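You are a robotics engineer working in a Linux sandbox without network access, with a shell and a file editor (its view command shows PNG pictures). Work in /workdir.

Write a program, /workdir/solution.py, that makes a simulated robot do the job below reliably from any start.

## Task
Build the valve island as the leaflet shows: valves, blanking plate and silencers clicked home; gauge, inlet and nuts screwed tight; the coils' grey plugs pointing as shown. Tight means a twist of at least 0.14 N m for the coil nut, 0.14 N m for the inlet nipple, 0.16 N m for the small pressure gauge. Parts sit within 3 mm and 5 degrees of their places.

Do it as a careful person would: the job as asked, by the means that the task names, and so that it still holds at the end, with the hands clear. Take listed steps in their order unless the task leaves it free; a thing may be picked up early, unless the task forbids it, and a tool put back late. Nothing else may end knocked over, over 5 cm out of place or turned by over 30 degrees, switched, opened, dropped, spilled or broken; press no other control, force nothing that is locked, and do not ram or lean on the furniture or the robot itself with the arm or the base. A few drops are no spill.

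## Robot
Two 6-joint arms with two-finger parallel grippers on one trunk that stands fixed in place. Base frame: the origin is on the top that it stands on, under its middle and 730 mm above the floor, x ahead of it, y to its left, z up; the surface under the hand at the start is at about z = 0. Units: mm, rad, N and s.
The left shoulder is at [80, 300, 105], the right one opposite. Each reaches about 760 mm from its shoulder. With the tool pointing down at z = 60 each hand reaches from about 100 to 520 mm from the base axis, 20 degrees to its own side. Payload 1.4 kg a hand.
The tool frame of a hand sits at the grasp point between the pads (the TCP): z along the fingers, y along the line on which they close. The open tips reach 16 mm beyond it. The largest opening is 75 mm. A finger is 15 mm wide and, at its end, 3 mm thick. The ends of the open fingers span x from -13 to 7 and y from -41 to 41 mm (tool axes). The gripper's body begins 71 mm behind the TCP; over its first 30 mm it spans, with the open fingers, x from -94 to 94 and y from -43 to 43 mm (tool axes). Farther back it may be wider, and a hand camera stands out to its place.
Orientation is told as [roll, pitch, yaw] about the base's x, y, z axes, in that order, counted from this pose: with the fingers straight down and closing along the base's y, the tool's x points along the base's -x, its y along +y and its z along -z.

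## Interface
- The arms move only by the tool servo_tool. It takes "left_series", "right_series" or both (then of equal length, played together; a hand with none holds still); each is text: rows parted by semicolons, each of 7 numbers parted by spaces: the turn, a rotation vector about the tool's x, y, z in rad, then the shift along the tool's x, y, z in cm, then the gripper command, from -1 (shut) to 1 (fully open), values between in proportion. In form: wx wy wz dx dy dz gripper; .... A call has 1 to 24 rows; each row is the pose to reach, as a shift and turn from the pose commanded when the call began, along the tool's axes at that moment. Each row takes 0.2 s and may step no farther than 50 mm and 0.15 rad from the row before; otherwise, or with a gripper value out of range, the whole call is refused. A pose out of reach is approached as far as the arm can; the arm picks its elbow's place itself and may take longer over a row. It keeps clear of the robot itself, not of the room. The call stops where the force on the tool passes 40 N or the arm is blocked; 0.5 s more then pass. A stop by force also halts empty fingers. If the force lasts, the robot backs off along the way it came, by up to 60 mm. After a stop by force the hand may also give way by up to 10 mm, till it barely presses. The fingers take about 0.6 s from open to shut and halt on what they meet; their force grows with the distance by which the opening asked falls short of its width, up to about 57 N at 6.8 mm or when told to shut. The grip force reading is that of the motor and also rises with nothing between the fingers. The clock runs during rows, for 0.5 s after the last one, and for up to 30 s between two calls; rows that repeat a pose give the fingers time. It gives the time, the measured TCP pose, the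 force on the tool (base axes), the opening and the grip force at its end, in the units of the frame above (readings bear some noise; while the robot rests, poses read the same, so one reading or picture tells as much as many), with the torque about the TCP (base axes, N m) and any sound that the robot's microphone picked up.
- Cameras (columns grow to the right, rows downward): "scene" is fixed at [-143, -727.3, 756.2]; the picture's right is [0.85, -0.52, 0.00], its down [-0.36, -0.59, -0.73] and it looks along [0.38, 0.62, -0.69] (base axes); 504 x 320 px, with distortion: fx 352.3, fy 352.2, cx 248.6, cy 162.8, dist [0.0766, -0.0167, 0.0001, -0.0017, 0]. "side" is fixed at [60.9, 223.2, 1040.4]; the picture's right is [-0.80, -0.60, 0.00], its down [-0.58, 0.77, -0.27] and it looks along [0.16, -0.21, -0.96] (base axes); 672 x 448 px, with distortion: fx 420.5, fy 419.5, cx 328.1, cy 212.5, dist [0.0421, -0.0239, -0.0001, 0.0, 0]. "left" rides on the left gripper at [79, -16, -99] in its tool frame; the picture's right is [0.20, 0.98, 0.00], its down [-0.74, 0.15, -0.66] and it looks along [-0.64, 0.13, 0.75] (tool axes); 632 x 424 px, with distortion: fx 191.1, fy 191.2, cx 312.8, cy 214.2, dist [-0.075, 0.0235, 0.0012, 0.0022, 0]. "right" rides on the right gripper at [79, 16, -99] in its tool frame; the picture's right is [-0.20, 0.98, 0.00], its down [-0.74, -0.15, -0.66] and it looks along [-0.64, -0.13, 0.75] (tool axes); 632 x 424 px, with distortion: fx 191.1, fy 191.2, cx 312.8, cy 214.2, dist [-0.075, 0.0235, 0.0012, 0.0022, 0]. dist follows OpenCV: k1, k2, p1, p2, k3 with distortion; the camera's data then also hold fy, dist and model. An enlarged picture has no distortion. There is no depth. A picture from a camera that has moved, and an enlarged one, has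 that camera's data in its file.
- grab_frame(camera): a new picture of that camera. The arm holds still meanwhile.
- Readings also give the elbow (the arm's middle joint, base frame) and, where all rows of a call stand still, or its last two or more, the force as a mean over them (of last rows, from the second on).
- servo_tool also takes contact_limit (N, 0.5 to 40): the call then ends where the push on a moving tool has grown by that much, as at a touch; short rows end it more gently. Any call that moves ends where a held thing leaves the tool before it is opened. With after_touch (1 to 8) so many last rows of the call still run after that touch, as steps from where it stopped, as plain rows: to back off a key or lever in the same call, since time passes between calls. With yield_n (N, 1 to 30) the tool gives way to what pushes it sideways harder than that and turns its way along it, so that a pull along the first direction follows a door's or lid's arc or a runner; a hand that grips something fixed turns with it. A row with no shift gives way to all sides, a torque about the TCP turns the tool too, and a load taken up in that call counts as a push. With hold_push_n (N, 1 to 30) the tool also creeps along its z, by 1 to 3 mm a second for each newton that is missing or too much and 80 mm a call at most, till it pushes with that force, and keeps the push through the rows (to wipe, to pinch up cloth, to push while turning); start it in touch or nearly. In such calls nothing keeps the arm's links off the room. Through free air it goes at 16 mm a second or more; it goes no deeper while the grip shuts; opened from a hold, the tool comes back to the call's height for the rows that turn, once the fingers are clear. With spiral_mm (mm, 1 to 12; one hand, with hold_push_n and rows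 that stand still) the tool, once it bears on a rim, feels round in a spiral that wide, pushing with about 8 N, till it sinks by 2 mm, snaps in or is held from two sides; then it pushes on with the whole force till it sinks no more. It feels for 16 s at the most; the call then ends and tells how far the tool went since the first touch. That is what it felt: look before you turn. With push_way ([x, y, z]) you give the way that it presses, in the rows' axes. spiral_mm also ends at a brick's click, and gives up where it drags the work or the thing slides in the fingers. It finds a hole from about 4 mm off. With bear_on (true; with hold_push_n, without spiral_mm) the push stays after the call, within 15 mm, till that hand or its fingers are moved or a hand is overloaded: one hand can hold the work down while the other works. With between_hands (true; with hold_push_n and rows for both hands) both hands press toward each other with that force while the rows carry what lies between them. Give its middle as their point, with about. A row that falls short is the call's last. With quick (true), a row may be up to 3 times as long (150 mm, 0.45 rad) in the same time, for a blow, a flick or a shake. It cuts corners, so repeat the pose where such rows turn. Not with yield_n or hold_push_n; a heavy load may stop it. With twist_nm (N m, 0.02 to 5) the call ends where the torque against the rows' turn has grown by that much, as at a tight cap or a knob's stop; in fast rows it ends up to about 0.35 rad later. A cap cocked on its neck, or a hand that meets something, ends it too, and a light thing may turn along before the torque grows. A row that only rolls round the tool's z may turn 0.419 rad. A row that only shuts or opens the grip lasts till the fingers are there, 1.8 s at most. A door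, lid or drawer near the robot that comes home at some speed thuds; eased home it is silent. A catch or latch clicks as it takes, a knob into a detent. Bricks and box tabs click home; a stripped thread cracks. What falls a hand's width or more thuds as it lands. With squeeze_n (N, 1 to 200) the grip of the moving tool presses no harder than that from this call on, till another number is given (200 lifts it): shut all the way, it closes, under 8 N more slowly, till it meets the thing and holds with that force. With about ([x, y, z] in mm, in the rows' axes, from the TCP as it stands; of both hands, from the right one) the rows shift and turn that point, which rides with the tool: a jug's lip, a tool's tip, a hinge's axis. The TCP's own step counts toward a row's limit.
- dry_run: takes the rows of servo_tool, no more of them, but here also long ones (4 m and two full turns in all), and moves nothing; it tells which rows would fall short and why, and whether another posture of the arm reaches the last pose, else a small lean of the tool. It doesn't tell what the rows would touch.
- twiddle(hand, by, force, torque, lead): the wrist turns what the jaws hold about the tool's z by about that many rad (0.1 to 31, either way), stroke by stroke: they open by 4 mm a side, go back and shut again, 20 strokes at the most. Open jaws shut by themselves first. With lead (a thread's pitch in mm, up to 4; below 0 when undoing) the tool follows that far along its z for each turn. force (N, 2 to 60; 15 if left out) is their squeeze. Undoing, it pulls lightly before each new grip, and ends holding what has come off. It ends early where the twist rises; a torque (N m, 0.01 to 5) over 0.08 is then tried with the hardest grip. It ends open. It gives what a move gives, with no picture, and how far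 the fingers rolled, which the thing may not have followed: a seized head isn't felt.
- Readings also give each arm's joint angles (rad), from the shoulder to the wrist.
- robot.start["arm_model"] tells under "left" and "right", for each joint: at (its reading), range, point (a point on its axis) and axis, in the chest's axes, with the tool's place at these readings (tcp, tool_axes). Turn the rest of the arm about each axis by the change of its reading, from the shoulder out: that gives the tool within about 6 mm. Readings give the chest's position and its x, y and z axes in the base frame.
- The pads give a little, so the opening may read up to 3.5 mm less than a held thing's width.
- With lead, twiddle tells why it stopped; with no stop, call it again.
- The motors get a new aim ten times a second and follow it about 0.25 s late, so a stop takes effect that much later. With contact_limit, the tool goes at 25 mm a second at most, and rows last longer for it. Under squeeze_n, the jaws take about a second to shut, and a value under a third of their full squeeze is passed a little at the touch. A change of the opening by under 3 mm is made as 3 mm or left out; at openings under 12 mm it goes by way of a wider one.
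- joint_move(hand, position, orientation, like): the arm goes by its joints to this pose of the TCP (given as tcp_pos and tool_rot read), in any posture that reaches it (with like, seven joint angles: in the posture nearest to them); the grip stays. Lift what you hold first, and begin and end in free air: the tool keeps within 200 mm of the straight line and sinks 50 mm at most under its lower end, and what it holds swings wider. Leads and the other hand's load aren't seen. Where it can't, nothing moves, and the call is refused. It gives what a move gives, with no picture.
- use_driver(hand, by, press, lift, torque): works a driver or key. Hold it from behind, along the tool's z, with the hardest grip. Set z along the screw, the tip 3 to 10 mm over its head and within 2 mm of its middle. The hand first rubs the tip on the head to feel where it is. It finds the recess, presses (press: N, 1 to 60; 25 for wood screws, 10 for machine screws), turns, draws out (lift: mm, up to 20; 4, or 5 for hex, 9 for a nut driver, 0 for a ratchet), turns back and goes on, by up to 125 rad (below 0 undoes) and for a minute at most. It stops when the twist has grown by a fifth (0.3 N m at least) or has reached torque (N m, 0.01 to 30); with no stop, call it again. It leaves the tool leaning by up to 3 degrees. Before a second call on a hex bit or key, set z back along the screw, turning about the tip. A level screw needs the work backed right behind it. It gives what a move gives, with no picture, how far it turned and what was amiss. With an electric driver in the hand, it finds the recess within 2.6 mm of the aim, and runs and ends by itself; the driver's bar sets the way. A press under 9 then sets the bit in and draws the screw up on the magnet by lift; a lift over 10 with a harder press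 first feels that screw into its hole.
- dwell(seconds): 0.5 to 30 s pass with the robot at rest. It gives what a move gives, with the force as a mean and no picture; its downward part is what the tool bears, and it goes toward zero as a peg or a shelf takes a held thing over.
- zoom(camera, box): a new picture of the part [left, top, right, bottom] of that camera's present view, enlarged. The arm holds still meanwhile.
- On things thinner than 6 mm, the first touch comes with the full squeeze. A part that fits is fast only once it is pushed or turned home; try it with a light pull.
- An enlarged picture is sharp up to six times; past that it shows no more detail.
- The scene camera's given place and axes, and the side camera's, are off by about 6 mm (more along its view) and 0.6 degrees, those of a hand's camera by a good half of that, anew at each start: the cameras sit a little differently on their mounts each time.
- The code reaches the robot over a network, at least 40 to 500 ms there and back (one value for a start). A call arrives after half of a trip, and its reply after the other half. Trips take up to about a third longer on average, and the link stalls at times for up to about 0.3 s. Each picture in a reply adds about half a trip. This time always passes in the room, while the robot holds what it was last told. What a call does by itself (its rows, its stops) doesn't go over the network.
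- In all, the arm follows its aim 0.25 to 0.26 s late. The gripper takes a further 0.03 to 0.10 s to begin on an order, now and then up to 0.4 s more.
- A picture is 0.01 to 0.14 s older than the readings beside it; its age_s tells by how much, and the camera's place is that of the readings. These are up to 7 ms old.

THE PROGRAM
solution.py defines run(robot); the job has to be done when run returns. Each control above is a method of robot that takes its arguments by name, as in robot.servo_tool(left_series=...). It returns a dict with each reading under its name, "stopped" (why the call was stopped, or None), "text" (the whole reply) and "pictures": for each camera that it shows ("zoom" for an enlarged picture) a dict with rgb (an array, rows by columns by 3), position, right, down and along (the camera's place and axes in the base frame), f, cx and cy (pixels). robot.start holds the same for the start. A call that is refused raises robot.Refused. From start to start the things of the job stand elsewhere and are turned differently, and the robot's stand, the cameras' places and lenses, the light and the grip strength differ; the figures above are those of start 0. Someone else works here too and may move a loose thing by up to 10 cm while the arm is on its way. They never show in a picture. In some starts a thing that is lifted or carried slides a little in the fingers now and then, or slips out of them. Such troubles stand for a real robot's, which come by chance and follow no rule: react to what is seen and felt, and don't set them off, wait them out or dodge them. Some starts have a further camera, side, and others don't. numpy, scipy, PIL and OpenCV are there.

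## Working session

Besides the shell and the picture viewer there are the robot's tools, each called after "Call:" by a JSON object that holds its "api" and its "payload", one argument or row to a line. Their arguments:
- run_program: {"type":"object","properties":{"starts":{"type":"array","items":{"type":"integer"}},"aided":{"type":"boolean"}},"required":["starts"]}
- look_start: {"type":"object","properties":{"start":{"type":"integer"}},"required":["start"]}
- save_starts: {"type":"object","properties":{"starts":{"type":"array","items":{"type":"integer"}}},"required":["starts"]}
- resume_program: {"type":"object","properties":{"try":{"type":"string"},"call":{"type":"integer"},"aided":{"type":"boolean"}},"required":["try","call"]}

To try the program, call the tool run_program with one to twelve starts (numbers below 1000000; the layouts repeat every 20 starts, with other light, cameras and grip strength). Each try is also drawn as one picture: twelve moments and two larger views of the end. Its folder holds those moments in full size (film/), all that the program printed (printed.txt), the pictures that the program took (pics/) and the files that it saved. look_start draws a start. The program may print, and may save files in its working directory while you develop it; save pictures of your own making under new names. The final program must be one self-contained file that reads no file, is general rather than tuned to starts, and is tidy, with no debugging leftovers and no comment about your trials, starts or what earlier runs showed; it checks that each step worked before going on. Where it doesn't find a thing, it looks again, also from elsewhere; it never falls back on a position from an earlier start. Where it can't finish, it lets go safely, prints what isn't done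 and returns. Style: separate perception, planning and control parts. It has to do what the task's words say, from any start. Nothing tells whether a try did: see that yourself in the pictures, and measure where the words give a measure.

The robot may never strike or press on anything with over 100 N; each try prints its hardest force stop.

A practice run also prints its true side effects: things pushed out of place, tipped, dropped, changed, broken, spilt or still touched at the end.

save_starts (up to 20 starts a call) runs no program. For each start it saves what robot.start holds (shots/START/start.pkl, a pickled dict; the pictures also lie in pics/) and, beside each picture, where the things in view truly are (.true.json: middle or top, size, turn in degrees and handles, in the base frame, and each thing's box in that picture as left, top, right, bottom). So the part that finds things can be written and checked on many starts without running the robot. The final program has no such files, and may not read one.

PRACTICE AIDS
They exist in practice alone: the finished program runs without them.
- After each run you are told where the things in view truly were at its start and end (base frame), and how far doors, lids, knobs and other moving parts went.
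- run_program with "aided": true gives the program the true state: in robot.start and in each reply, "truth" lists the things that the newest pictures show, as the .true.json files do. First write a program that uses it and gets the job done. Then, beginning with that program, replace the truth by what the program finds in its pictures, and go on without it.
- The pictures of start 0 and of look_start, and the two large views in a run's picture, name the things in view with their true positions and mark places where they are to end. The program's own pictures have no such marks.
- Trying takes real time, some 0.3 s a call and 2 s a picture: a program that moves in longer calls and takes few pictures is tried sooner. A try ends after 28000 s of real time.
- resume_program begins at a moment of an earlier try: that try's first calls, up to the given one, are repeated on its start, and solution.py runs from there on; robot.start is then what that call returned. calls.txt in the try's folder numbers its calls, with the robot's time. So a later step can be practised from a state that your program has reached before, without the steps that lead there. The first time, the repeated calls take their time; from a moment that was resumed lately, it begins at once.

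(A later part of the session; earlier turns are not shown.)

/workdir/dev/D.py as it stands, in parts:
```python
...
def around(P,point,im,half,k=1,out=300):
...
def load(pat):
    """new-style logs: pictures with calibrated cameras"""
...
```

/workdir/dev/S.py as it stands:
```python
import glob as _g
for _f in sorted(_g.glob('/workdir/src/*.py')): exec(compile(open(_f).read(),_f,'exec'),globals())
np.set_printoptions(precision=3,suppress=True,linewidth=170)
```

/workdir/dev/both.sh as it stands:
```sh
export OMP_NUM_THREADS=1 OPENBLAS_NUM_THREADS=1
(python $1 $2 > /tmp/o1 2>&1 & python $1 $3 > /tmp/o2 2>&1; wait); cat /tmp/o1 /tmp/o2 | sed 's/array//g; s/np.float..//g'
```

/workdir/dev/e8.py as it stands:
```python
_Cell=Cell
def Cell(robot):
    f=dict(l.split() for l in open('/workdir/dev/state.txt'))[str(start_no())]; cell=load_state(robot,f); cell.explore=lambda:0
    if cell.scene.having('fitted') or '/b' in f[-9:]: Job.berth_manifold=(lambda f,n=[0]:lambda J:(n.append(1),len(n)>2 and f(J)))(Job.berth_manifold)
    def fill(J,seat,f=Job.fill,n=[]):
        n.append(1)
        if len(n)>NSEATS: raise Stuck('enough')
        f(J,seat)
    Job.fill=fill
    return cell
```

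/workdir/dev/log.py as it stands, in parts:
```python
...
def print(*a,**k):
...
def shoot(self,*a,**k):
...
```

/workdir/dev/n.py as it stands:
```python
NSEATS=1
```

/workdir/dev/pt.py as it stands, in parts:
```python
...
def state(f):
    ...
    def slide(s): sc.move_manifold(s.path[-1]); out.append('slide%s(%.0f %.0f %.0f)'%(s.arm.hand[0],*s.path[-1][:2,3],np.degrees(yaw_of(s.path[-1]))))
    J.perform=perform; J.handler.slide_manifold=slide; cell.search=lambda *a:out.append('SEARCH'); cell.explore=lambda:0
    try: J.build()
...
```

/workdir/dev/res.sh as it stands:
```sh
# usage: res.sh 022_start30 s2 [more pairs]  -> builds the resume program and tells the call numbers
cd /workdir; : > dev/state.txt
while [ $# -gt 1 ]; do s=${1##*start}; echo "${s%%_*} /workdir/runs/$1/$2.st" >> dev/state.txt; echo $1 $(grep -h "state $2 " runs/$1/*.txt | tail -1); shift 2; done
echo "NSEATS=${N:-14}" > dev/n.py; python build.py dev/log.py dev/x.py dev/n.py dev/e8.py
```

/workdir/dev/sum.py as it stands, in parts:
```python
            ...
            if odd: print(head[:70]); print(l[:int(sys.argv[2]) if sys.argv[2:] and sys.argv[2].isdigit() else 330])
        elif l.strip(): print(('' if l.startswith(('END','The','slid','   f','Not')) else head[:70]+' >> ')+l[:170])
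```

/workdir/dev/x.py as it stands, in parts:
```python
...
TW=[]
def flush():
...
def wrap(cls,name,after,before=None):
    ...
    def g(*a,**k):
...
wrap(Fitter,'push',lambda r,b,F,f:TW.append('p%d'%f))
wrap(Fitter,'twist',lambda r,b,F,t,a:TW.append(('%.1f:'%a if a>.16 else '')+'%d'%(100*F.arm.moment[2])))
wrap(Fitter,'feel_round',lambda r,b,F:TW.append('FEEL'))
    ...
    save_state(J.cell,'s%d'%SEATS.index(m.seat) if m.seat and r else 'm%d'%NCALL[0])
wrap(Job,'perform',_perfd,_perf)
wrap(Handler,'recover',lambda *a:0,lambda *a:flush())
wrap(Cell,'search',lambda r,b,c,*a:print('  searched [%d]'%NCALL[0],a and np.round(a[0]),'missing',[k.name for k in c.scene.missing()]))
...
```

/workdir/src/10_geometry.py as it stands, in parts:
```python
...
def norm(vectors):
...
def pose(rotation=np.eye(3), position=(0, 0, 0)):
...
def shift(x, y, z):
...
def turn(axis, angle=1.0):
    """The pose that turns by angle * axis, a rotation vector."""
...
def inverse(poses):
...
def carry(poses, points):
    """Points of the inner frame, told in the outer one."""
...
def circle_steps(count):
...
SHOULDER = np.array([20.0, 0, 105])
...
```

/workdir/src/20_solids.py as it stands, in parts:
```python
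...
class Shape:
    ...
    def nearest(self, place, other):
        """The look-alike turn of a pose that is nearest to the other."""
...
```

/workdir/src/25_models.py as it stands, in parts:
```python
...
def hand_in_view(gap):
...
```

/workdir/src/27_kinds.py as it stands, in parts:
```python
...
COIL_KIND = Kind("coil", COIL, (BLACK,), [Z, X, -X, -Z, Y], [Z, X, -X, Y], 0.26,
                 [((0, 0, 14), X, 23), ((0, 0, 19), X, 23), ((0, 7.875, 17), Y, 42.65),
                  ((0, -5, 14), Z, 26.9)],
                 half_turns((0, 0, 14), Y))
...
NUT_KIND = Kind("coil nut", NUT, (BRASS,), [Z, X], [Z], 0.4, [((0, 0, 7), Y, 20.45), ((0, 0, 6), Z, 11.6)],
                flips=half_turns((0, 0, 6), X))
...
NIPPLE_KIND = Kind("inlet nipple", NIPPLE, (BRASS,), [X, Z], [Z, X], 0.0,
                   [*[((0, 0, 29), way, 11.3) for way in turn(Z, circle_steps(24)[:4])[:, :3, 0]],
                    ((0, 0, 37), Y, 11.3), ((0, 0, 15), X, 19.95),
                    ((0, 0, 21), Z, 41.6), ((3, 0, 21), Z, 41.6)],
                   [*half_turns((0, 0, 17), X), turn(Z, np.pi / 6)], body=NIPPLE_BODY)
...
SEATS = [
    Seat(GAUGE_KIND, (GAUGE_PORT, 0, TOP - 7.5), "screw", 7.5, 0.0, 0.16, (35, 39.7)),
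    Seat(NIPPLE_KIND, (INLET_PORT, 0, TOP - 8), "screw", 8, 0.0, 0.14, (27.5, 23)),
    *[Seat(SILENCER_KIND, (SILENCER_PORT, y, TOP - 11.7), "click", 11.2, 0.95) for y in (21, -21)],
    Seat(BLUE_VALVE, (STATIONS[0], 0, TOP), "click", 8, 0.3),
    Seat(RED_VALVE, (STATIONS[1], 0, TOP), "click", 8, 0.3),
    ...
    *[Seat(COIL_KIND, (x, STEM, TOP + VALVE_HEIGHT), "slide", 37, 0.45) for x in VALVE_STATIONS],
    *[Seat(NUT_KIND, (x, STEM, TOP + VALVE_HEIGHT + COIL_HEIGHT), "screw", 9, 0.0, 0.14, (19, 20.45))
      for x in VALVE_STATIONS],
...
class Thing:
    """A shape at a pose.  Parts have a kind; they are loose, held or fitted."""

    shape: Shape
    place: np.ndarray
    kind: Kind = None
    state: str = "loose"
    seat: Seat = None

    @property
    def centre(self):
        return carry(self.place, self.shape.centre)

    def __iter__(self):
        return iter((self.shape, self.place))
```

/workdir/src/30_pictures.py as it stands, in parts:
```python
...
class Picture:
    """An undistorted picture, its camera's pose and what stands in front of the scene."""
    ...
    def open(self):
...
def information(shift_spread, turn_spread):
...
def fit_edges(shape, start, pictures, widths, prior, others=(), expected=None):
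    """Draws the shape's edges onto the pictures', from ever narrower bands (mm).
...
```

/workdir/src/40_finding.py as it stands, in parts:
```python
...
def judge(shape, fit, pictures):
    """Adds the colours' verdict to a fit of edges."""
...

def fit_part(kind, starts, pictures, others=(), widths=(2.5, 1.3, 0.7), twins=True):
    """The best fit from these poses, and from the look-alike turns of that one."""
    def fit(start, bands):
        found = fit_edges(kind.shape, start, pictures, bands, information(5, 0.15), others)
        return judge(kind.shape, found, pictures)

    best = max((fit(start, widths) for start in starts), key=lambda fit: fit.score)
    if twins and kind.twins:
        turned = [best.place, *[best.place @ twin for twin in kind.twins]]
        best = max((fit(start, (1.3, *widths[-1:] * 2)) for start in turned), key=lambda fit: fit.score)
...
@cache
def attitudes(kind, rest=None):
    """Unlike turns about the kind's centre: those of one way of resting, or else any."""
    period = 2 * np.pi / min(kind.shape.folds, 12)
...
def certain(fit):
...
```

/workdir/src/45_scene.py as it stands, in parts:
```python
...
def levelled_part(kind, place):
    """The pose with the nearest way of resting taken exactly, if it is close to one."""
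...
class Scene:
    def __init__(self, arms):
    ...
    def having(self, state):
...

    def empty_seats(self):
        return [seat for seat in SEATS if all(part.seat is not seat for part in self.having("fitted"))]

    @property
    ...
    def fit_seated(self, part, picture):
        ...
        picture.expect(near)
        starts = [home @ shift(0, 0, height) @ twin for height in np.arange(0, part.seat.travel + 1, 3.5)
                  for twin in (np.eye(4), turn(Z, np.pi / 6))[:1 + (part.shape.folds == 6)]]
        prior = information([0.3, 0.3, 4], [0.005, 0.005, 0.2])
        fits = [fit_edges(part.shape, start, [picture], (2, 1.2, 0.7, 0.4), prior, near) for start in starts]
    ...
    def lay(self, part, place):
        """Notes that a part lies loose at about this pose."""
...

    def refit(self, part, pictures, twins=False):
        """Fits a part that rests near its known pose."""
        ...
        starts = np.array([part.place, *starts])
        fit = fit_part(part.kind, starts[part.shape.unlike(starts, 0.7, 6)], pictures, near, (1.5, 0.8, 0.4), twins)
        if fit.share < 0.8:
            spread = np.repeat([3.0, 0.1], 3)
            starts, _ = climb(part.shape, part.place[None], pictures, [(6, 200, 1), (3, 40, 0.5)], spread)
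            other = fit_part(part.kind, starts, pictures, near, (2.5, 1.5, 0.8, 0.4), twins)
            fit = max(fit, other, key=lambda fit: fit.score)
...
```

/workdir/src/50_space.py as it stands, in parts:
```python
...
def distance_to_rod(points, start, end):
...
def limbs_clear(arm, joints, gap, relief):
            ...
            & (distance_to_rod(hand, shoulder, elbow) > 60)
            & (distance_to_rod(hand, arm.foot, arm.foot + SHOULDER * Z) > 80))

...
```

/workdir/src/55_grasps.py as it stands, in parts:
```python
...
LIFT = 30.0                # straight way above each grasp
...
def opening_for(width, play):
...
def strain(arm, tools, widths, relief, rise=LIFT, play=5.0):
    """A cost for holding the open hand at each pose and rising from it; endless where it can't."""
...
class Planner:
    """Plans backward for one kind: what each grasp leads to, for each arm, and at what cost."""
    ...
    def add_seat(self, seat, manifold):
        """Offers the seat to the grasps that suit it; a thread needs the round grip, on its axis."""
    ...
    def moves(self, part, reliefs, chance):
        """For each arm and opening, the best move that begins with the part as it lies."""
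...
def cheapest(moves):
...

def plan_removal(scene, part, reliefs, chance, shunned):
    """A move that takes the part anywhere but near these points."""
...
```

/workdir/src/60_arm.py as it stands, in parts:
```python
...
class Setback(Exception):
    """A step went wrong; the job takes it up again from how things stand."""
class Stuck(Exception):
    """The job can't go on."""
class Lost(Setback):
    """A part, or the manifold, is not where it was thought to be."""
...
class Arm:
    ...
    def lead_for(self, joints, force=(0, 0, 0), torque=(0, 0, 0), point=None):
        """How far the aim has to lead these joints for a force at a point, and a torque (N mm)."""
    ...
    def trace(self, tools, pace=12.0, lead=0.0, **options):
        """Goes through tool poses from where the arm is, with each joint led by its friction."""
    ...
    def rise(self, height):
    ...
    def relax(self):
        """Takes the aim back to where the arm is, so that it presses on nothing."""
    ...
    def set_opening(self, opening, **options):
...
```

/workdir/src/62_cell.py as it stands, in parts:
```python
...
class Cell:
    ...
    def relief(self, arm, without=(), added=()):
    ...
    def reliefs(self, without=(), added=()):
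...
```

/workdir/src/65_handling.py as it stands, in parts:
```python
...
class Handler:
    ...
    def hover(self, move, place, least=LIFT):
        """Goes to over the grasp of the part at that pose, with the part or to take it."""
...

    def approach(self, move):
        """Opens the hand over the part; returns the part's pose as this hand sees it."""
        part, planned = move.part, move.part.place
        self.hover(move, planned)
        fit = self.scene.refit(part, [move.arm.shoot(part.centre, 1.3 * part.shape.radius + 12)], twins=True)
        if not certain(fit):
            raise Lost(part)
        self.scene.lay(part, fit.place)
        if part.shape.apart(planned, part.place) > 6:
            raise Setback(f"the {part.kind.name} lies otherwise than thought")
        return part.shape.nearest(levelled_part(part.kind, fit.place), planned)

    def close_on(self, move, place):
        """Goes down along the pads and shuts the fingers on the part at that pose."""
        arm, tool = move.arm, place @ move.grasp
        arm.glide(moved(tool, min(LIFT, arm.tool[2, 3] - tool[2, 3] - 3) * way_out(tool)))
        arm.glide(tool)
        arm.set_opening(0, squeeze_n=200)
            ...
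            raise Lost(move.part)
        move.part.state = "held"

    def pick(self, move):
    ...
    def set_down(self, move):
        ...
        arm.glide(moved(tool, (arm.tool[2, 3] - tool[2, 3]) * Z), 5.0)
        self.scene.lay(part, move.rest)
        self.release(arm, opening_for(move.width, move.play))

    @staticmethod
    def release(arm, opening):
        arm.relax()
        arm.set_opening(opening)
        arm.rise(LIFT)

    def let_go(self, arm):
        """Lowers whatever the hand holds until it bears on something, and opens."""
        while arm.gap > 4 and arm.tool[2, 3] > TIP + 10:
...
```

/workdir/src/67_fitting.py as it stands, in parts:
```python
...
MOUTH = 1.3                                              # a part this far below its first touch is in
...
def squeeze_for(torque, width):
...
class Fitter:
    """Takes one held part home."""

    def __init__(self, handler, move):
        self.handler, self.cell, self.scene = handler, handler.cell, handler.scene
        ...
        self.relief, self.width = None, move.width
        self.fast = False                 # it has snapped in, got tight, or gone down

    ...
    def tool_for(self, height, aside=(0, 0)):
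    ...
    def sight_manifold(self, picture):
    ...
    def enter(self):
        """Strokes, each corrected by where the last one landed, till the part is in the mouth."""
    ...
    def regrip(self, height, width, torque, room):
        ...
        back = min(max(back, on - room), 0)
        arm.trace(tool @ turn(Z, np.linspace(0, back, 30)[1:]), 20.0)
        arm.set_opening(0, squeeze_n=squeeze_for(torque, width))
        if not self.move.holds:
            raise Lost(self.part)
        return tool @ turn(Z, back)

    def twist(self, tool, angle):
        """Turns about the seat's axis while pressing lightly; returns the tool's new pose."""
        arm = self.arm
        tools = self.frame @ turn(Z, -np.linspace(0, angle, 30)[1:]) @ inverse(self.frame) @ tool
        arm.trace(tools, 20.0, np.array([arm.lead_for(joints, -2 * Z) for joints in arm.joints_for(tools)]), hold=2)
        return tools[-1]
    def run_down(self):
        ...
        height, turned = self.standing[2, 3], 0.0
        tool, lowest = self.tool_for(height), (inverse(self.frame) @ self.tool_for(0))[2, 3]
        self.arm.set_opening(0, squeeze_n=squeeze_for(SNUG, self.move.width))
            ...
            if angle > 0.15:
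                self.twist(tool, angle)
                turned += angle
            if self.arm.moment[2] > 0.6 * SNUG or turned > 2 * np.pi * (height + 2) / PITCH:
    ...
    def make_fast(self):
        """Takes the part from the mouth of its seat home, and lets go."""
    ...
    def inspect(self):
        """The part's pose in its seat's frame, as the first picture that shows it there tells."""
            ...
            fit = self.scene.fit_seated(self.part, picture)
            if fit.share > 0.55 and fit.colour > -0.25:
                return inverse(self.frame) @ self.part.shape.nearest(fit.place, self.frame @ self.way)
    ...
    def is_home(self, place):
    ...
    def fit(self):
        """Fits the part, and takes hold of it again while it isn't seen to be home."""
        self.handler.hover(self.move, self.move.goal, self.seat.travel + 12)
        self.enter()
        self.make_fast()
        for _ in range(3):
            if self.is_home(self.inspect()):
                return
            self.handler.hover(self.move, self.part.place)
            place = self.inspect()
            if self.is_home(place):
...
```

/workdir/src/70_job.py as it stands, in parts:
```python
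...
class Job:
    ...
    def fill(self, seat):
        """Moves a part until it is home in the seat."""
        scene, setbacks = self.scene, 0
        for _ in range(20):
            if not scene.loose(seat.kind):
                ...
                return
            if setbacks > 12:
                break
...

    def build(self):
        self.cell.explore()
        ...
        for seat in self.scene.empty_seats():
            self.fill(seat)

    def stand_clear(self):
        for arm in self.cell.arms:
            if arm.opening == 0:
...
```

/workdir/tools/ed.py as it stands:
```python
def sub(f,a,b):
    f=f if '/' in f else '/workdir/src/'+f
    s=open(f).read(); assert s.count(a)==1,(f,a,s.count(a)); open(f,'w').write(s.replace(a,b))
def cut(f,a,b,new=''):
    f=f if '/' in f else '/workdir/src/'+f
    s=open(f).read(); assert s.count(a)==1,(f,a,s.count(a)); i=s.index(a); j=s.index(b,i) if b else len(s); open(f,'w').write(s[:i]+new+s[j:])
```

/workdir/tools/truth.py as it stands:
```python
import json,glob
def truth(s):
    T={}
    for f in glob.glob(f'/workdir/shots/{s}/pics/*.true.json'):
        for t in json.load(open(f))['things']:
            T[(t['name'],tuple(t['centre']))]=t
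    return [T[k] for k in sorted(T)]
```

```bash
cd /workdir; sed -n 62,80p dev/D.py; cat > /tmp/t.py <<'EOF'
import sys; sys.path[:0]=['dev']
from pt import *
import re
for run in sys.argv[1:]:
  L=load(f'runs/{run}/pics.pkl'); S={int(l.split()[3]):l.split()[1] for l in open(f'runs/{run}/states.txt')}
  heads={int(m[1]):(m[2],np.array(m[3].split(),float)) for m in re.finditer(r'^\[(\d+) t\d+\] (.*?) [lr] .*\[([^\]]*)\]$',open(f'runs/{run}/log.txt').read(),re.M)}
  out=[]
  for l in L:
    if l['by']!='approach': continue
    n=max(k for k in heads if k<l['n']); name,c=heads[n]
    cell=state(f'runs/{run}/{S[max(k for k in S if k<=n)]}.st'); sc=cell.scene; p=min(sc.having('loose'),key=lambda p:norm(p.centre-c))
    if not p.kind.twins: continue
    f=sc.refit(p,[l['P']]); near=sc.around(p.centre,80,[p])
    fs=[judge(p.shape,fit_edges(p.shape,s,[l['P']],(1.3,.4,.4),information(5,.15),near),[l['P']]) for s in [f.place,*[f.place@t for t in p.kind.twins]]]
    out.append('%d%s:%.2f'%(l['n'],name[:3],max(g.score for g in fs[1:])/fs[0].score))
  print(run,' '.join(out))
EOF
bash dev/both.sh /tmp/t.py "028_start60 028_start62 025_start38" "028_start63 028_start64 028_start61"
```

```text
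def load(pat):
    """new-style logs: pictures with calibrated cameras"""
    out=[]
    for f in sorted(glob.glob(pat)):
        D=pickle.load(open(f,'rb')); res=[l for l in D['log'] if l['tag']=='result'][-1]; L=[l for l in D['log'] if 'pic' in l]
        s=int(f.split('start')[1].split('/')[0])
        for l in L: l['pic']['rgb']=cv2.imdecode(l['pic']['rgb'],1)
        for i,h in enumerate(('left','right')):
            ls=[l for l in L if l['hand']==h]; g=white_balance([l['pic']['rgb'] for l in ls[:14]])
            for l in ls:
                l.update(run=f,s=s,res=res,i=i); l['q']=backward(FOOT[h],read_pose(l['r'],h)); l['T']=forward(FOOT[h],l['q']+res['errors'][i])
                l['P']=P=Picture(l['pic'],l['T']@res['mounts'][i],g); P.in_front=[(Shape(finger_solids(l['r'][h+'_finger_gap']),spacing=50),inverse(res['mounts'][i]))]
        out+=L
    return out
Traceback (most recent call last):
  File "/tmp/t.py", line 5, in <module>
    L=load(f'runs/{run}/pics.pkl'); S={int(l.split()[3]):l.split()[1] for l in open(f'runs/{run}/states.txt')}
  File "/workdir/dev/D.py", line 66, in load
    D=pickle.load(open(f,'rb')); res=[l for l in D['log'] if l['tag']=='result'][-1]; L=[l for l in D['log'] if 'pic' in l]
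                                                 ~^^^^^^^
TypeError: list indices must be integers or slices, not str
Traceback (most recent call last):
  File "/tmp/t.py", line 5, in <module>
    L=load(f'runs/{run}/pics.pkl'); S={int(l.split()[3]):l.split()[1] for l in open(f'runs/{run}/states.txt')}
  File "/workdir/dev/D.py", line 66, in load
    D=pickle.load(open(f,'rb')); res=[l for l in D['log'] if l['tag']=='result'][-1]; L=[l for l in D['log'] if 'pic' in l]
                                                 ~^^^^^^^
TypeError: list indices must be integers or slices, not str
```

```bash
cd /workdir; cat >> dev/D.py <<'EOF'
def pics(run):
    """pictures logged by dev/log.py"""
    L=pickle.load(open(f'/workdir/runs/{run}/pics.pkl','rb'))
    class Lazy(dict):
        def __missing__(l,k):
            d=dict(l['pic']); d['rgb']=np.ascontiguousarray(cv2.imdecode(d['rgb'],1)[...,::-1]); P=Picture(d,l['camera'],l['gains'])
            P.in_front=[(hand_in_view(round(l['gap'],1)),inverse(l['mount']))]; P.n=l['n']; P.joints=l['joints']; l['P']=P; return P
    return [Lazy(l) for l in L]
EOF
sed -i "s#load(f'runs/{run}/pics.pkl')#pics(run)#" /tmp/t.py; bash dev/both.sh /tmp/t.py "028_start60 028_start62 025_start38" "028_start63 028_start64 028_start61"
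```

```text
028_start60 252inl:0.94 268inl:0.67 285inl:0.69 429blu:0.85 445blu:0.89 467red:0.77 483red:0.83 510bla:0.93 530gre:0.77 551coi:0.72 576coi:0.89 598coi:1.02 602coi:1.14 617coi:1.05 652coi:1.14
028_start62 261inl:0.76 279inl:0.78 494blu:0.80 515red:0.79 530red:0.83 546red:0.86 550red:0.89 554red:0.83 557red:0.83 582bla:0.92 602gre:0.87 619gre:0.77 622gre:0.77 645coi:0.73 665coi:0.75 685coi:0.80
025_start38 288inl:0.83 304inl:1.35 307inl:0.70 323inl:0.82 506blu:0.81 522blu:0.85 545red:0.81 563red:0.81 585bla:0.93 615gre:0.99 618gre:1.27 621gre:1.01 638gre:0.83 662coi:0.91 686coi:0.90 707coi:0.95 723coi:0.88
028_start63 373inl:0.79 388inl:0.68 403inl:0.75 533blu:0.91 536blu:0.88 540blu:1.37 543blu:0.86 559blu:0.86 581red:0.93 596red:0.84 619bla:0.93 639gre:0.81 655gre:0.75 677coi:0.79 697coi:0.86 717coi:0.84
028_start64 218inl:0.71 234inl:0.75 421blu:0.84 452red:0.78 470red:0.81 473red:0.82 498red:1.37 512red:0.83 530red:0.81 553bla:0.95 575gre:0.77 596coi:0.86 617coi:0.73 637coi:0.77 652coi:0.92
028_start61 225inl:0.77 240inl:0.72 257inl:0.74 260inl:0.75 458blu:0.81 476blu:0.82 503red:0.81 521red:0.80 543bla:0.88 564gre:0.80 585coi:0.91 605coi:0.92 625coi:0.89 640coi:0.84 657coi:0.77
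```

```bash
cd /workdir && cat > /tmp/e.py <<'EOF'
from ed import *
sub('src/50_space.py','(distance_to_rod(hand, arm.foot, arm.foot + SHOULDER * Z) > 80))','(distance_to_rod(hand, arm.foot, shoulder) > 85))')
# twins with a margin
cut('src/40_finding.py','def fit_part(','@cache\ndef attitudes','''def fit_part(kind, starts, pictures, others=(), widths=(2.5, 1.3, 0.7), margin=0.0):
    """The best fit from these poses; or a look-alike turn of it that is better by this margin."""
    def fit(start, bands):
        found = fit_edges(kind.shape, start, pictures, bands, information(5, 0.15), others)
        return judge(kind.shape, found, pictures)

    best = max((fit(start, widths) for start in starts), key=lambda fit: fit.score)
    if kind.twins and margin < 1:
        best, *twins = (fit(best.place @ twin, (1.3, *widths[-1:] * 2)) for twin in [np.eye(4), *kind.twins])
        best = max(best, *twins, key=lambda fit: fit.score - margin * abs(fit.score) * (fit is not best))
    return best


''')
sub('src/45_scene.py','def refit(self, part, pictures, twins=False):','def refit(self, part, pictures, margin=1.0):')
sub('src/45_scene.py','(1.5, 0.8, 0.4), twins)\n        if','(1.5, 0.8, 0.4), margin)\n        if')
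sub('src/45_scene.py','(2.5, 1.5, 0.8, 0.4), twins)','(2.5, 1.5, 0.8, 0.4), margin)')
sub('src/27_kinds.py','''    seat: Seat = None

    @property
    def centre''','''    seat: Seat = None
    surprises: int = 0                # how often it has looked otherwise than thought, as it lies

    @property
    def centre''')
cut('src/65_handling.py','    def approach(self, move):','    def close_on(','''    def approach(self, move):
        """Opens the hand over the part; returns the part's pose as this hand sees it."""
        arm, part, planned = move.arm, move.part, move.part.place
        self.hover(move, planned)
        picture = arm.shoot(part.centre, 1.3 * part.shape.radius + 12)
        fit = self.scene.refit(part, [picture], 0.02 + 0.04 * part.surprises)
        if not certain(fit):
            raise Lost(part)
        self.scene.lay(part, fit.place)
        apart, tool = part.shape.apart(planned, part.place), part.shape.nearest(part.place, planned) @ move.grasp
        if apart > 14 or apart > 6 and np.isinf(
                strain(arm, tool[None], np.array([move.width]), self.cell.relief(arm, [part]), play=move.play)[0]):
            part.surprises += 1
            raise Setback(f"the {part.kind.name} lies otherwise than thought")
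        return part.shape.nearest(levelled_part(part.kind, fit.place), planned)

''')
sub('src/65_handling.py','''        move.part.state = "held"
''','''        move.part.state, move.part.surprises = "held", 0
''')
sub('src/65_handling.py','''        self.scene.lay(part, move.rest)
        self.release(arm, opening_for(move.width, move.play))

    @staticmethod
    def release(arm, opening):
        arm.relax()
        arm.set_opening(opening)
        arm.rise(LIFT)
''','''        self.scene.lay(part, move.rest)
        self.release(arm, opening_for(move.width, 2), opening_for(move.width, 2), opening_for(move.width, 5.5))

    @staticmethod
    def release(arm, *openings):
        """Opens, in steps where a part may have to settle between the fingers, and rises."""
        arm.relax()
        for opening in openings:
            arm.set_opening(opening)
        arm.rise(LIFT)
''')
sub('src/67_fitting.py','''        arm.trace(tool @ turn(Z, np.linspace(0, back, 30)[1:]), 20.0)
        arm.set_opening(0, squeeze_n=squeeze_for(torque, width))
        if not self.move.holds:
            raise Lost(self.part)
        return tool @ turn(Z, back)
''','''        share = np.linspace(0, 1, 30)[1:]
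        arm.trace(tool @ turn(Z, back * share) @ shift(0, 0, -5 * np.sin(np.pi * share) ** 0.5), 20.0)
        arm.set_opening(0, squeeze_n=squeeze_for(torque, width))
        if not self.move.holds:
            raise Lost(self.part)
        held = inverse(self.frame) @ tool @ turn(Z, back)
        with suppress(Lost):
            self.sight_manifold(arm.shoot(carry(self.frame, [0, 0, 0]), 60))
        return self.frame @ held
''')
sub('src/67_fitting.py','''    def twist(self, tool, angle):
        """Turns about the seat's axis while pressing lightly; returns the tool's new pose."""''','''    def twist(self, tool, angle, press=0.0):
        """Turns about the seat's axis; returns the tool's new pose."""''')
sub('src/67_fitting.py','arm.lead_for(joints, -2 * Z)','arm.lead_for(joints, -press * Z)')
sub('src/67_fitting.py','self.twist(tool, angle)\n','self.twist(tool, angle, 2.0 * (turned < 2 * np.pi))\n')
sub('src/67_fitting.py','''tool, lowest = self.tool_for(height), (inverse(self.frame) @ self.tool_for(0))[2, 3]''','''tool, lowest = self.tool_for(height), max((self.way @ self.move.grasp)[2, 3], self.seat.wrench[0])''')
sub('src/27_kinds.py','(19, 20.45)','(20.5, 20.45)')
sub('src/67_fitting.py','if fit.share > 0.55 and fit.colour > -0.25:','if fit.share > 0.55 and fit.share + fit.colour / 2 > 0.5:')
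sub('src/67_fitting.py','''        """Fits the part, and takes hold of it again while it isn't seen to be home."""
        self.handler.hover(self.move, self.move.goal, self.seat.travel + 12)
        self.enter()
        self.make_fast()
''','''        self.handler.hover(self.move, self.move.goal, self.seat.travel + 12)
        self.enter()
        self.make_fast()
        self.make_sure()

    def make_sure(self):
        """Takes hold of the part again while it isn't seen to be home."""
''')
sub('src/45_scene.py','''        starts = [home @ shift(0, 0, height) @ twin for height in np.arange(0, part.seat.travel + 1, 3.5)
                  for twin in (np.eye(4), turn(Z, np.pi / 6))[:1 + (part.shape.folds == 6)]]
''','''        yaws = {NIPPLE_KIND: [np.pi / 6], COIL_KIND: circle_steps(24)[1:]}.get(part.kind, [])
        starts = [home @ shift(0, 0, height) for height in np.arange(0, part.seat.travel + 1, 3.5)]
        starts += [home @ turn(Z, yaw) for yaw in yaws]
''')
sub('src/55_grasps.py','''def plan_removal(''','''def plan_hold(scene, part, reliefs):
    """A move that takes hold of a fitted part and leaves it in its seat."""
    own = reliefs([part])
    planner = Planner(scene, part.kind, own)
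    planner.add_seat(part.seat, scene.manifold.place)
    return cheapest(planner.moves(part, own, 0.0))


def plan_removal(''')
sub('dev/x.py',"lambda r,b,F,t,a:TW.append(('%.1f:'%a if a>.16 else '')+'%d'%(100*F.arm.moment[2])))","lambda r,b,F,t,a,*p:TW.append(('%.1f:'%a if a>.16 else '')+'%d'%(100*F.arm.moment[2])))")
EOF
PYTHONPATH=tools python /tmp/e.py; cat > dev/e9.py <<'EOF'
def _build(J):
    coils=[p for p in J.scene.having('fitted') if p.kind is COIL_KIND]
    for coil in coils[::-1]:
        move=plan_hold(J.scene,coil,J.cell.reliefs); print('coil',move.arm.hand,move.width,move.cost,move.play)
        F=Fitter(J.handler,move); F.fast=True; J.handler.hover(move,coil.place); F.make_sure(); flush()
Job.build=_build
wrap(Arm,'glide',lambda r,b,a,*k:a.opening==0 and TW.append('m%.2f'%a.moment[2]))
EOF
bash dev/res.sh 028_start64 s13; python build.py dev/log.py dev/x.py dev/n.py dev/e8.py dev/e9.py
```

```text
028_start64 state s13 call 963
```

Call:
{"api": "resume_program", "payload": {
  "try": "runs/028_start64",
  "call": 963
}}

```text
start 64: the program ran to its end; ended at 2304 s after 47 calls; force stops 0; side effects: none; picture: runs/029_start64/film.png
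truly, at the start (base frame, mm): valve manifold middle [261.0, 55.0, 20.0], turned 152.0 degrees; solenoid coil middle [287.0, 433.0, 23.0], turned 14.0 degrees; solenoid coil middle [391.0, 376.0, 23.0], turned 80.0 degrees; solenoid coil middle [387.0, 269.0, 23.0], turned 37.0 degrees; blue valve middle [220.0, 245.0, 43.0], turned -90.0 degrees; coil nut middle [189.0, -173.0, 11.0], turned 18.0 degrees; red valve middle [173.0, 410.0, 22.0], turned 139.0 degrees; coil nut middle [239.0, -240.0, 15.0], turned -15.0 degrees; green valve middle [220.0, 315.0, 43.0], turned -90.0 degrees; coil nut middle [256.0, -199.0, 15.0], turned -37.0 degrees; blanking plate middle [201.0, -406.0, 17.0], turned -4.0 degrees; silencer middle [296.0, -382.0, 17.0], turned -175.0 degrees; silencer middle [279.0, -334.0, 17.0], turned 152.0 degrees; inlet nipple middle [410.0, -368.0, 12.0], turned 141.0 degrees; small pressure gauge middle [285.0, -438.0, 18.0], turned 166.0 degrees; fittings board middle [265.0, -305.0, 13.0], turned -90.0 degrees
truly, at the end (base frame, mm): valve manifold middle [220.0, 24.0, 20.0], turned 154.0 degrees; solenoid coil middle [277.0, -29.0, 76.0], turned 151.0 degrees; solenoid coil middle [239.0, -10.0, 76.0], turned 151.0 degrees; solenoid coil middle [165.0, 27.0, 76.0], turned 156.0 degrees; blue valve middle [287.0, -9.0, 66.0], turned 154.0 degrees; coil nut middle [168.0, 34.0, 96.0], turned 13.0 degrees; red valve middle [250.0, 10.0, 66.0], turned 153.0 degrees; coil nut middle [244.0, -3.0, 96.0], turned 68.0 degrees; green valve middle [175.0, 47.0, 65.0], turned 153.0 degrees; coil nut middle [281.0, -22.0, 96.0], turned 46.0 degrees; blanking plate middle [212.0, 28.0, 40.0], turned 154.0 degrees; silencer middle [151.0, 82.0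, 45.0], turned 0.0 degrees; silencer middle [132.0, 45.0, 45.0], turned 39.0 degrees; inlet nipple middle [109.0, 80.0, 45.0], turned -175.0 degrees; small pressure gauge middle [329.0, -30.0, 42.0], turned 41.0 degrees; valve board middle [265.0, 315.0, 10.0], turned -90.0 degrees
```

```bash
cd /workdir && cat runs/029_start64/log.txt | cut -c1-720; cat runs/029_start64/printed.txt | tail -5 | cut -c1-300
```

```text
coil left 42.65 3.8651465063871155 5.0
    seated 0.70 0.43 z0.6 yaw48.8 seated 0.69 0.44 z0.5 yaw48.8 gap43.5 m1.32 (-0.4 0.6 -0.1) seated 0.74 0.30 z-0.8 yaw7.0 seated 0.79 0.36 z-0.1 yaw5.7 gap43.5 m0.99 (0.9 0.7 0.3) seated 0.77 0.39 z-0.2 yaw3.9 seated 0.77 0.38 z-0.2 yaw3.8 gap43.5 m0.72 (-0.0 0.4 0.2) seated 0.75 0.36 z-0.3 yaw2.8
coil left 42.65 3.907841845258435 5.0
    seated 0.76 0.58 z-0.6 yaw-0.5
coil left 42.65 3.8901082322433265 5.0
    seated 0.76 0.25 z-0.2 yaw-0.6
The valve island is built.
END 1010 t 1281 cpu 11 mb 243
```

```bash
cd /workdir && cat > /tmp/e.py <<'EOF'
from ed import *
cut('src/67_fitting.py','    def make_sure(self):','','''    def make_sure(self):
        """Takes hold of the part again while it isn't seen to be home; tells if that was needed."""
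        for retakes in range(3):
            if self.is_home(self.inspect()):
                return retakes > 0
            self.handler.hover(self.move, self.part.place)
            place = self.inspect()
            if self.is_home(place):
                return retakes > 0
            self.handler.close_on(self.move, self.frame @ place)
            if not self.fast and place[2, 3] > self.seat.travel - MOUTH:
                self.enter()
            self.make_fast()
        if not (self.fast and self.inspect()[2, 3] < 4):
            raise Stuck(f"the {self.part.kind.name} doesn't go home")
        return True
''')
sub('src/67_fitting.py','''    def __init__(self, handler, move):''','''    def __init__(self, handler, move, fast=False):''')
sub('src/67_fitting.py','''        self.fast = False                 # it has''','''        self.fast = fast                  # it has''')
sub('src/70_job.py','''    def build(self):''','''    def check_over(self, part, fast):
        """Looks at a fitted part and takes it home again if need be; tells if that was needed."""
        move = plan_hold(self.scene, part, self.cell.reliefs)
        if not move:
            raise Stuck(f"the {part.kind.name} can't be checked")
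        self.handler.hover(move, part.place)
        return Fitter(self.handler, move, fast).make_sure()

    def straighten_coils(self):
        """Turns back each coil that its nut has dragged round, and tightens that nut again."""
        coils, nuts = ([self.scene.occupant(seat) for seat in SEATS if seat.kind is kind]
                       for kind in (COIL_KIND, NUT_KIND))
        for coil, nut in zip(coils, nuts):
            for _ in range(2):
                if not self.check_over(coil, fast=True):
                    break
                self.check_over(nut, fast=False)

    def build(self):''')
sub('src/70_job.py','''            self.fill(seat)

''','''            self.fill(seat)
        self.straighten_coils()

''')
sub('src/70_job.py','setbacks > 12','setbacks > 16')
sub('src/70_job.py','for _ in range(20):','for _ in range(24):')
sub('src/45_scene.py','''    def empty_seats(self):
        return [seat for seat in SEATS if all(part.seat is not seat for part in self.having("fitted"))]
''','''    def occupant(self, seat):
        return next((part for part in self.having("fitted") if part.seat is seat), None)

    def empty_seats(self):
        return [seat for seat in SEATS if not self.occupant(seat)]
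''')
sub('dev/x.py',"wrap(Job,'perform',_perfd,_perf)","wrap(Job,'perform',_perfd,_perf)\nwrap(Job,'check_over',lambda r,b,J,p,*a:(print('check',p.kind.name,' '.join(TW)[:150]),TW.clear()))")
sub('dev/pt.py',"cell.explore=lambda:0","cell.explore=J.straighten_coils=lambda:0")
sub('dev/sum.py',"('END','The',","('END','check','The',")
EOF
PYTHONPATH=tools python /tmp/e.py; python build.py dev/log.py dev/x.py
```

```text
(no output)
```

Call:
{"api": "run_program", "payload": {
  "starts": [66,67,68,69,70,71]
}}

```text
start 66: the program ran to its end; ended at 2340 s after 1158 calls; force stops 0; side effects: none; picture: runs/030_start66/film.png
truly, at the start (base frame, mm): valve manifold middle [259.0, -1.0, 20.0], turned -170.0 degrees; solenoid coil middle [321.0, 268.0, 23.0], turned -71.0 degrees; solenoid coil middle [341.0, 172.0, 23.0], turned -128.0 degrees; solenoid coil middle [434.0, 161.0, 23.0], turned 84.0 degrees; blue valve middle [270.0, 195.0, 43.0], turned -90.0 degrees; coil nut middle [206.0, -308.0, 15.0], turned 112.0 degrees; red valve middle [277.0, 388.0, 22.0], turned 90.0 degrees; coil nut middle [247.0, -207.0, 6.0], turned -162.0 degrees; green valve middle [235.0, 261.0, 22.0], turned 109.0 degrees; coil nut middle [279.0, -480.0, 15.0], turned -116.0 degrees; blanking plate middle [331.0, -234.0, 13.0], turned -98.0 degrees; silencer middle [315.0, -352.0, 17.0], turned 64.0 degrees; silencer middle [443.0, -358.0, 8.0], turned -18.0 degrees; inlet nipple middle [425.0, -276.0, 19.0], turned 65.0 degrees; small pressure gauge middle [292.0, -414.0, 27.0], turned 53.0 degrees; valve board middle [315.0, 265.0, 10.0], turned -90.0 degrees
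truly, at the end (base frame, mm): valve manifold middle [236.0, 24.0, 20.0], turned 157.0 degrees; solenoid coil middle [296.0, -26.0, 76.0], turned 154.0 degrees; solenoid coil middle [257.0, -9.0, 76.0], turned 154.0 degrees; solenoid coil middle [180.0, 24.0, 76.0], turned 155.0 degrees; blue valve middle [305.0, -6.0, 66.0], turned 157.0 degrees; coil nut middle [184.0, 31.0, 96.0], turned -63.0 degrees; red valve middle [266.0, 11.0, 66.0], turned 157.0 degrees; coil nut middle [299.0, -19.0, 96.0], turned -92.0 degrees; green valve middle [189.0, 44.0, 66.0], turned 157.0 degrees; coil nut middle [261.0, -2.0, 96.0], turned 95.0 degrees; blanking plate middle [228.0, 27.0, 40.0], turned 157.0 degrees; silencer middle [163.0, 78.0, 45.0], turned 41.0 degrees; silencer middle [147.0, 39.0, 45.0], turned 177.0 degrees; inlet nipple middle [122.0, 73.0, 45.0], turned -174.0 degrees; small pressure gauge middle [348.0, -25.0, 42.0], turned -61.0 degrees; fittings board middle [292.0, -378.0, 13.0], turned -91.0 degrees

start 67: the program ran to its end; ended at 2192 s after 1087 calls; force stops 0; side effects: none; picture: runs/030_start67/film.png
truly, at the start (base frame, mm): valve manifold middle [284.0, 45.0, 20.0], turned -13.0 degrees; solenoid coil middle [438.0, 242.0, 23.0], turned -5.0 degrees; solenoid coil middle [369.0, 482.0, 16.0], turned 76.0 degrees; solenoid coil middle [513.0, 221.0, 12.0], turned -96.0 degrees; blue valve middle [320.0, 245.0, 43.0], turned -90.0 degrees; coil nut middle [310.0, -189.0, 15.0], turned 83.0 degrees; red valve middle [260.0, 438.0, 22.0], turned 116.0 degrees; coil nut middle [310.0, -152.0, 6.0], turned 71.0 degrees; green valve middle [320.0, 315.0, 43.0], turned -90.0 degrees; coil nut middle [339.0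, -320.0, 15.0], turned -94.0 degrees; blanking plate middle [331.0, -451.0, 13.0], turned -95.0 degrees; silencer middle [490.0, -306.0, 17.0], turned 177.0 degrees; silencer middle [377.0, -319.0, 17.0], turned 5.0 degrees; inlet nipple middle [386.0, -380.0, 19.0], turned 151.0 degrees; small pressure gauge middle [504.0, -425.0, 18.0], turned 41.0 degrees; fittings board middle [365.0, -305.0, 13.0], turned -90.0 degrees
truly, at the end (base frame, mm): valve manifold middle [239.0, -9.0, 20.0], turned -31.0 degrees; solenoid coil middle [186.0, 48.0, 76.0], turned -32.0 degrees; solenoid coil middle [222.0, 26.0, 76.0], turned -32.0 degrees; solenoid coil middle [294.0, -17.0, 76.0], turned -34.0 degrees; blue valve middle [175.0, 29.0, 66.0], turned -31.0 degrees; coil nut middle [182.0, 41.0, 96.0], turned -139.0 degrees; red valve middle [211.0, 8.0, 66.0], turned -32.0 degrees; coil nut middle [218.0, 20.0, 96.0], turned -129.0 degrees; green valve middle [282.0, -36.0, 66.0], turned -32.0 degrees; coil nut middle [290.0, -24.0, 96.0], turned 74.0 degrees; blanking plate middle [246.0, -14.0, 40.0], turned 148.0 degrees; silencer middle [325.0, -37.0, 45.0], turned -71.0 degrees; silencer middle [303.0, -73.0, 45.0], turned -65.0 degrees; inlet nipple middle [345.0, -74.0, 45.0], turned -60.0 degrees; small pressure gauge middle [134.0, 54.0, 42.0], turned 86.0 degrees; fittings board middle [365.0, -305.0, 13.0], turned -90.0 degrees

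start 68: the program ran to its end; ended at 2550 s after 1095 calls; force stops 0; side effects: none; picture: runs/030_start68/film.png
truly, at the start (base frame, mm): valve manifold middle [334.0, -33.0, 20.0], turned -3.0 degrees; solenoid coil middle [464.0, 408.0, 23.0], turned -125.0 degrees; solenoid coil middle [348.0, 414.0, 23.0], turned -45.0 degrees; solenoid coil middle [394.0, 228.0, 23.0], turned -175.0 degrees; blue valve middle [296.0, 195.0, 22.0], turned -139.0 degrees; coil nut middle [326.0, -176.0, 11.0], turned 149.0 degrees; red valve middle [259.0, 383.0, 22.0], turned 148.0 degrees; coil nut middle [272.0, -272.0, 15.0], turned 1.0 degrees; green valve middle [290.0, 288.0, 22.0], turned 128.0 degrees; coil nut middle [365.0, -297.0, 15.0], turned -112.0 degrees; blanking plate middle [356.0, -423.0, 17.0], turned -161.0 degrees; silencer middle [445.0, -292.0, 17.0], turned 174.0 degrees; silencer middle [541.0, -418.0, 8.0], turned -20.0 degrees; inlet nipple middle [503.0, -232.0, 10.0], turned -157.0 degrees; small pressure gauge middle [473.0, -191.0, 27.0], turned -6.0 degrees; valve board middle [367.0, 299.0, 10.0], turned -88.0 degrees
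truly, at the end (base frame, mm): valve manifold middle [216.0, -22.0, 20.0], turned -38.0 degrees; solenoid coil middle [270.0, -36.0, 76.0], turned -39.0 degrees; solenoid coil middle [170.0, 42.0, 76.0], turned -38.0 degrees; solenoid coil middle [204.0, 16.0, 76.0], turned -39.0 degrees; blue valve middle [157.0, 24.0, 66.0], turned -38.0 degrees; coil nut middle [265.0, -42.0, 96.0], turned -132.0 degrees; red valve middle [190.0, -2.0, 66.0], turned -38.0 degrees; coil nut middle [166.0, 35.0, 96.0], turned 29.0 degrees; green valve middle [257.0, -53.0, 66.0], turned -38.0 degrees; coil nut middle [199.0, 9.0, 96.0], turned 70.0 degrees; blanking plate middle [224.0, -27.0, 40.0], turned 142.0 degrees; silencer middle [273.0, -92.0, 45.0], turned -117.0 degrees; silencer middle [299.0, -59.0, 45.0], turned 73.0 degrees; inlet nipple middle [314.0, -98.0, 45.0], turned -8.0 degrees; small pressure gauge middle [120.0, 53.0, 42.0], turned -50.0 degrees; valve board middle [367.0, 299.0, 10.0], turned -88.0 degrees

start 69: the program ran to its end; ended at 1750 s after 937 calls; force stops 0; side effects: none; picture: runs/030_start69/film.png
truly, at the start (base frame, mm): valve manifold middle [303.0, 49.0, 20.0], turned 1.0 degrees; solenoid coil middle [378.0, 336.0, 23.0], turned 41.0 degrees; solenoid coil middle [501.0, 419.0, 16.0], turned -95.0 degrees; solenoid coil middle [458.0, 233.0, 23.0], turned -121.0 degrees; blue valve middle [276.0, 246.0, 22.0], turned 129.0 degrees; coil nut middle [258.0, -241.0, 15.0], turned -82.0 degrees; red valve middle [282.0, 407.0, 22.0], turned 9.0 degrees; coil nut middle [327.0, -173.0, 11.0], turned -27.0 degrees; green valve middle [311.0, 312.0, 43.0], turned -88.0 degrees; coil nut middle [490.0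, -407.0, 15.0], turned 67.0 degrees; blanking plate middle [329.0, -356.0, 17.0], turned -91.0 degrees; silencer middle [509.0, -293.0, 8.0], turned 14.0 degrees; silencer middle [417.0, -195.0, 17.0], turned -116.0 degrees; inlet nipple middle [377.0, -211.0, 19.0], turned 83.0 degrees; small pressure gauge middle [387.0, -342.0, 24.0], turned 18.0 degrees; valve board middle [356.0, 314.0, 10.0], turned -88.0 degrees
truly, at the end (base frame, mm): valve manifold middle [255.0, -11.0, 20.0], turned -23.0 degrees; solenoid coil middle [378.0, 336.0, 23.0], turned 41.0 degrees; solenoid coil middle [501.0, 419.0, 16.0], turned -95.0 degrees; solenoid coil middle [458.0, 233.0, 23.0], turned -121.0 degrees; blue valve middle [186.0, 18.0, 66.0], turned -23.0 degrees; coil nut middle [258.0, -241.0, 15.0], turned -82.0 degrees; red valve middle [225.0, 2.0, 66.0], turned -22.0 degrees; coil nut middle [327.0, -173.0, 11.0], turned -28.0 degrees; green valve middle [311.0, 312.0, 43.0], turned -88.0 degrees; coil nut middle [490.0, -407.0, 15.0], turned 67.0 degrees; blanking plate middle [324.0, -356.0, 17.0], turned -89.0 degrees; silencer middle [328.0, -64.0, 45.0], turned 9.0 degrees; silencer middle [344.0, -25.0, 45.0], turned 57.0 degrees; inlet nipple middle [370.0, -58.0, 45.0], turned 9.0 degrees; small pressure gauge middle [142.0, 36.0, 42.0], turned 139.0 degrees; fittings board middle [365.0, -305.0, 13.0], turned -90.0 degrees

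start 70: the program ran to its end; ended at 1879 s after 973 calls; force stops 0; side effects: none; picture: runs/030_start70/film.png
truly, at the start (base frame, mm): valve manifold middle [232.0, 6.0, 20.0], turned 139.0 degrees; solenoid coil middle [404.0, 426.0, 23.0], turned -50.0 degrees; solenoid coil middle [361.0, 363.0, 23.0], turned -162.0 degrees; solenoid coil middle [443.0, 278.0, 23.0], turned 3.0 degrees; blue valve middle [247.0, 237.0, 22.0], turned 166.0 degrees; coil nut middle [252.0, -191.0, 10.0], turned -171.0 degrees; red valve middle [205.0, 434.0, 22.0], turned 90.0 degrees; coil nut middle [211.0, -161.0, 6.0], turned -68.0 degrees; green valve middle [273.0, 310.0, 43.0], turned -90.0 degrees; coil nut middle [339.0, -393.0, 15.0], turned -5.0 degrees; blanking plate middle [443.0, -260.0, 17.0], turned -124.0 degrees; silencer middle [450.0, -414.0, 17.0], turned 82.0 degrees; silencer middle [422.0, -208.0, 17.0], turned 172.0 degrees; inlet nipple middle [338.0, -235.0, 19.0], turned -5.0 degrees; small pressure gauge middle [286.0, -390.0, 27.0], turned 174.0 degrees; valve board middle [318.0, 310.0, 10.0], turned -90.0 degrees
truly, at the end (base frame, mm): valve manifold middle [215.0, 23.0, 20.0], turned 147.0 degrees; solenoid coil middle [231.0, -14.0, 76.0], turned 146.0 degrees; solenoid coil middle [266.0, -37.0, 76.0], turned 145.0 degrees; solenoid coil middle [160.0, 33.0, 76.0], turned 145.0 degrees; blue valve middle [278.0, -19.0, 66.0], turned 147.0 degrees; coil nut middle [165.0, 39.0, 96.0], turned -148.0 degrees; red valve middle [243.0, 4.0, 66.0], turned 147.0 degrees; coil nut middle [235.0, -7.0, 96.0], turned -102.0 degrees; green valve middle [173.0, 51.0, 66.0], turned 146.0 degrees; coil nut middle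 [270.0, -30.0, 96.0], turned 112.0 degrees; blanking plate middle [208.0, 28.0, 40.0], turned -33.0 degrees; silencer middle [153.0, 89.0, 45.0], turned 46.0 degrees; silencer middle [130.0, 54.0, 45.0], turned 74.0 degrees; inlet nipple middle [112.0, 91.0, 45.0], turned -63.0 degrees; small pressure gauge middle [317.0, -44.0, 42.0], turned -8.0 degrees; fittings board middle [323.0, -324.0, 13.0], turned -84.0 degrees

start 71: the program ran to its end; ended at 2135 s after 1002 calls; force stops 0; side effects: none; picture: runs/030_start71/film.png
truly, at the start (base frame, mm): valve manifold middle [370.0, -76.0, 20.0], turned -173.0 degrees; solenoid coil middle [457.0, 316.0, 23.0], turned -13.0 degrees; solenoid coil middle [467.0, 213.0, 23.0], turned 2.0 degrees; solenoid coil middle [414.0, 158.0, 23.0], turned -19.0 degrees; blue valve middle [285.0, 143.0, 23.0], turned -90.0 degrees; coil nut middle [262.0, -225.0, 6.0], turned 30.0 degrees; red valve middle [267.0, 390.0, 22.0], turned 83.0 degrees; coil nut middle [285.0, -292.0, 15.0], turned -143.0 degrees; green valve middle [295.0, 226.0, 22.0], turned 101.0 degrees; coil nut middle [371.0, -392.0, 15.0], turned 151.0 degrees; blanking plate middle [490.0, -290.0, 17.0], turned -88.0 degrees; silencer middle [352.0, -474.0, 17.0], turned -60.0 degrees; silencer middle [379.0, -289.0, 17.0], turned -137.0 degrees; inlet nipple middle [499.0, -353.0, 19.0], turned -33.0 degrees; small pressure gauge middle [500.0, -483.0, 27.0], turned -29.0 degrees; valve board middle [365.0, 265.0, 10.0], turned -90.0 degrees
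truly, at the end (base frame, mm): valve manifold middle [238.0, 18.0, 20.0], turned 153.0 degrees; solenoid coil middle [294.0, -35.0, 76.0], turned 152.0 degrees; solenoid coil middle [182.0, 22.0, 76.0], turned 151.0 degrees; solenoid coil middle [256.0, -16.0, 76.0], turned 151.0 degrees; blue valve middle [304.0, -16.0, 66.0], turned 153.0 degrees; coil nut middle [298.0, -28.0, 96.0], turned 92.0 degrees; red valve middle [267.0, 3.0, 66.0], turned 152.0 degrees; coil nut middle [260.0, -9.0, 96.0], turned -94.0 degrees; green valve middle [192.0, 42.0, 66.0], turned 153.0 degrees; coil nut middle [186.0, 29.0, 96.0], turned -152.0 degrees; blanking plate middle [230.0, 22.0, 40.0], turned -27.0 degrees; silencer middle [169.0, 77.0, 45.0], turned 7.0 degrees; silencer middle [150.0, 40.0, 45.0], turned -70.0 degrees; inlet nipple middle [127.0, 75.0, 45.0], turned 3.0 degrees; small pressure gauge middle [346.0, -37.0, 42.0], turned 17.0 degrees; black plug middle [256.0, 429.0, 7.0], turned 90.0 degrees
```

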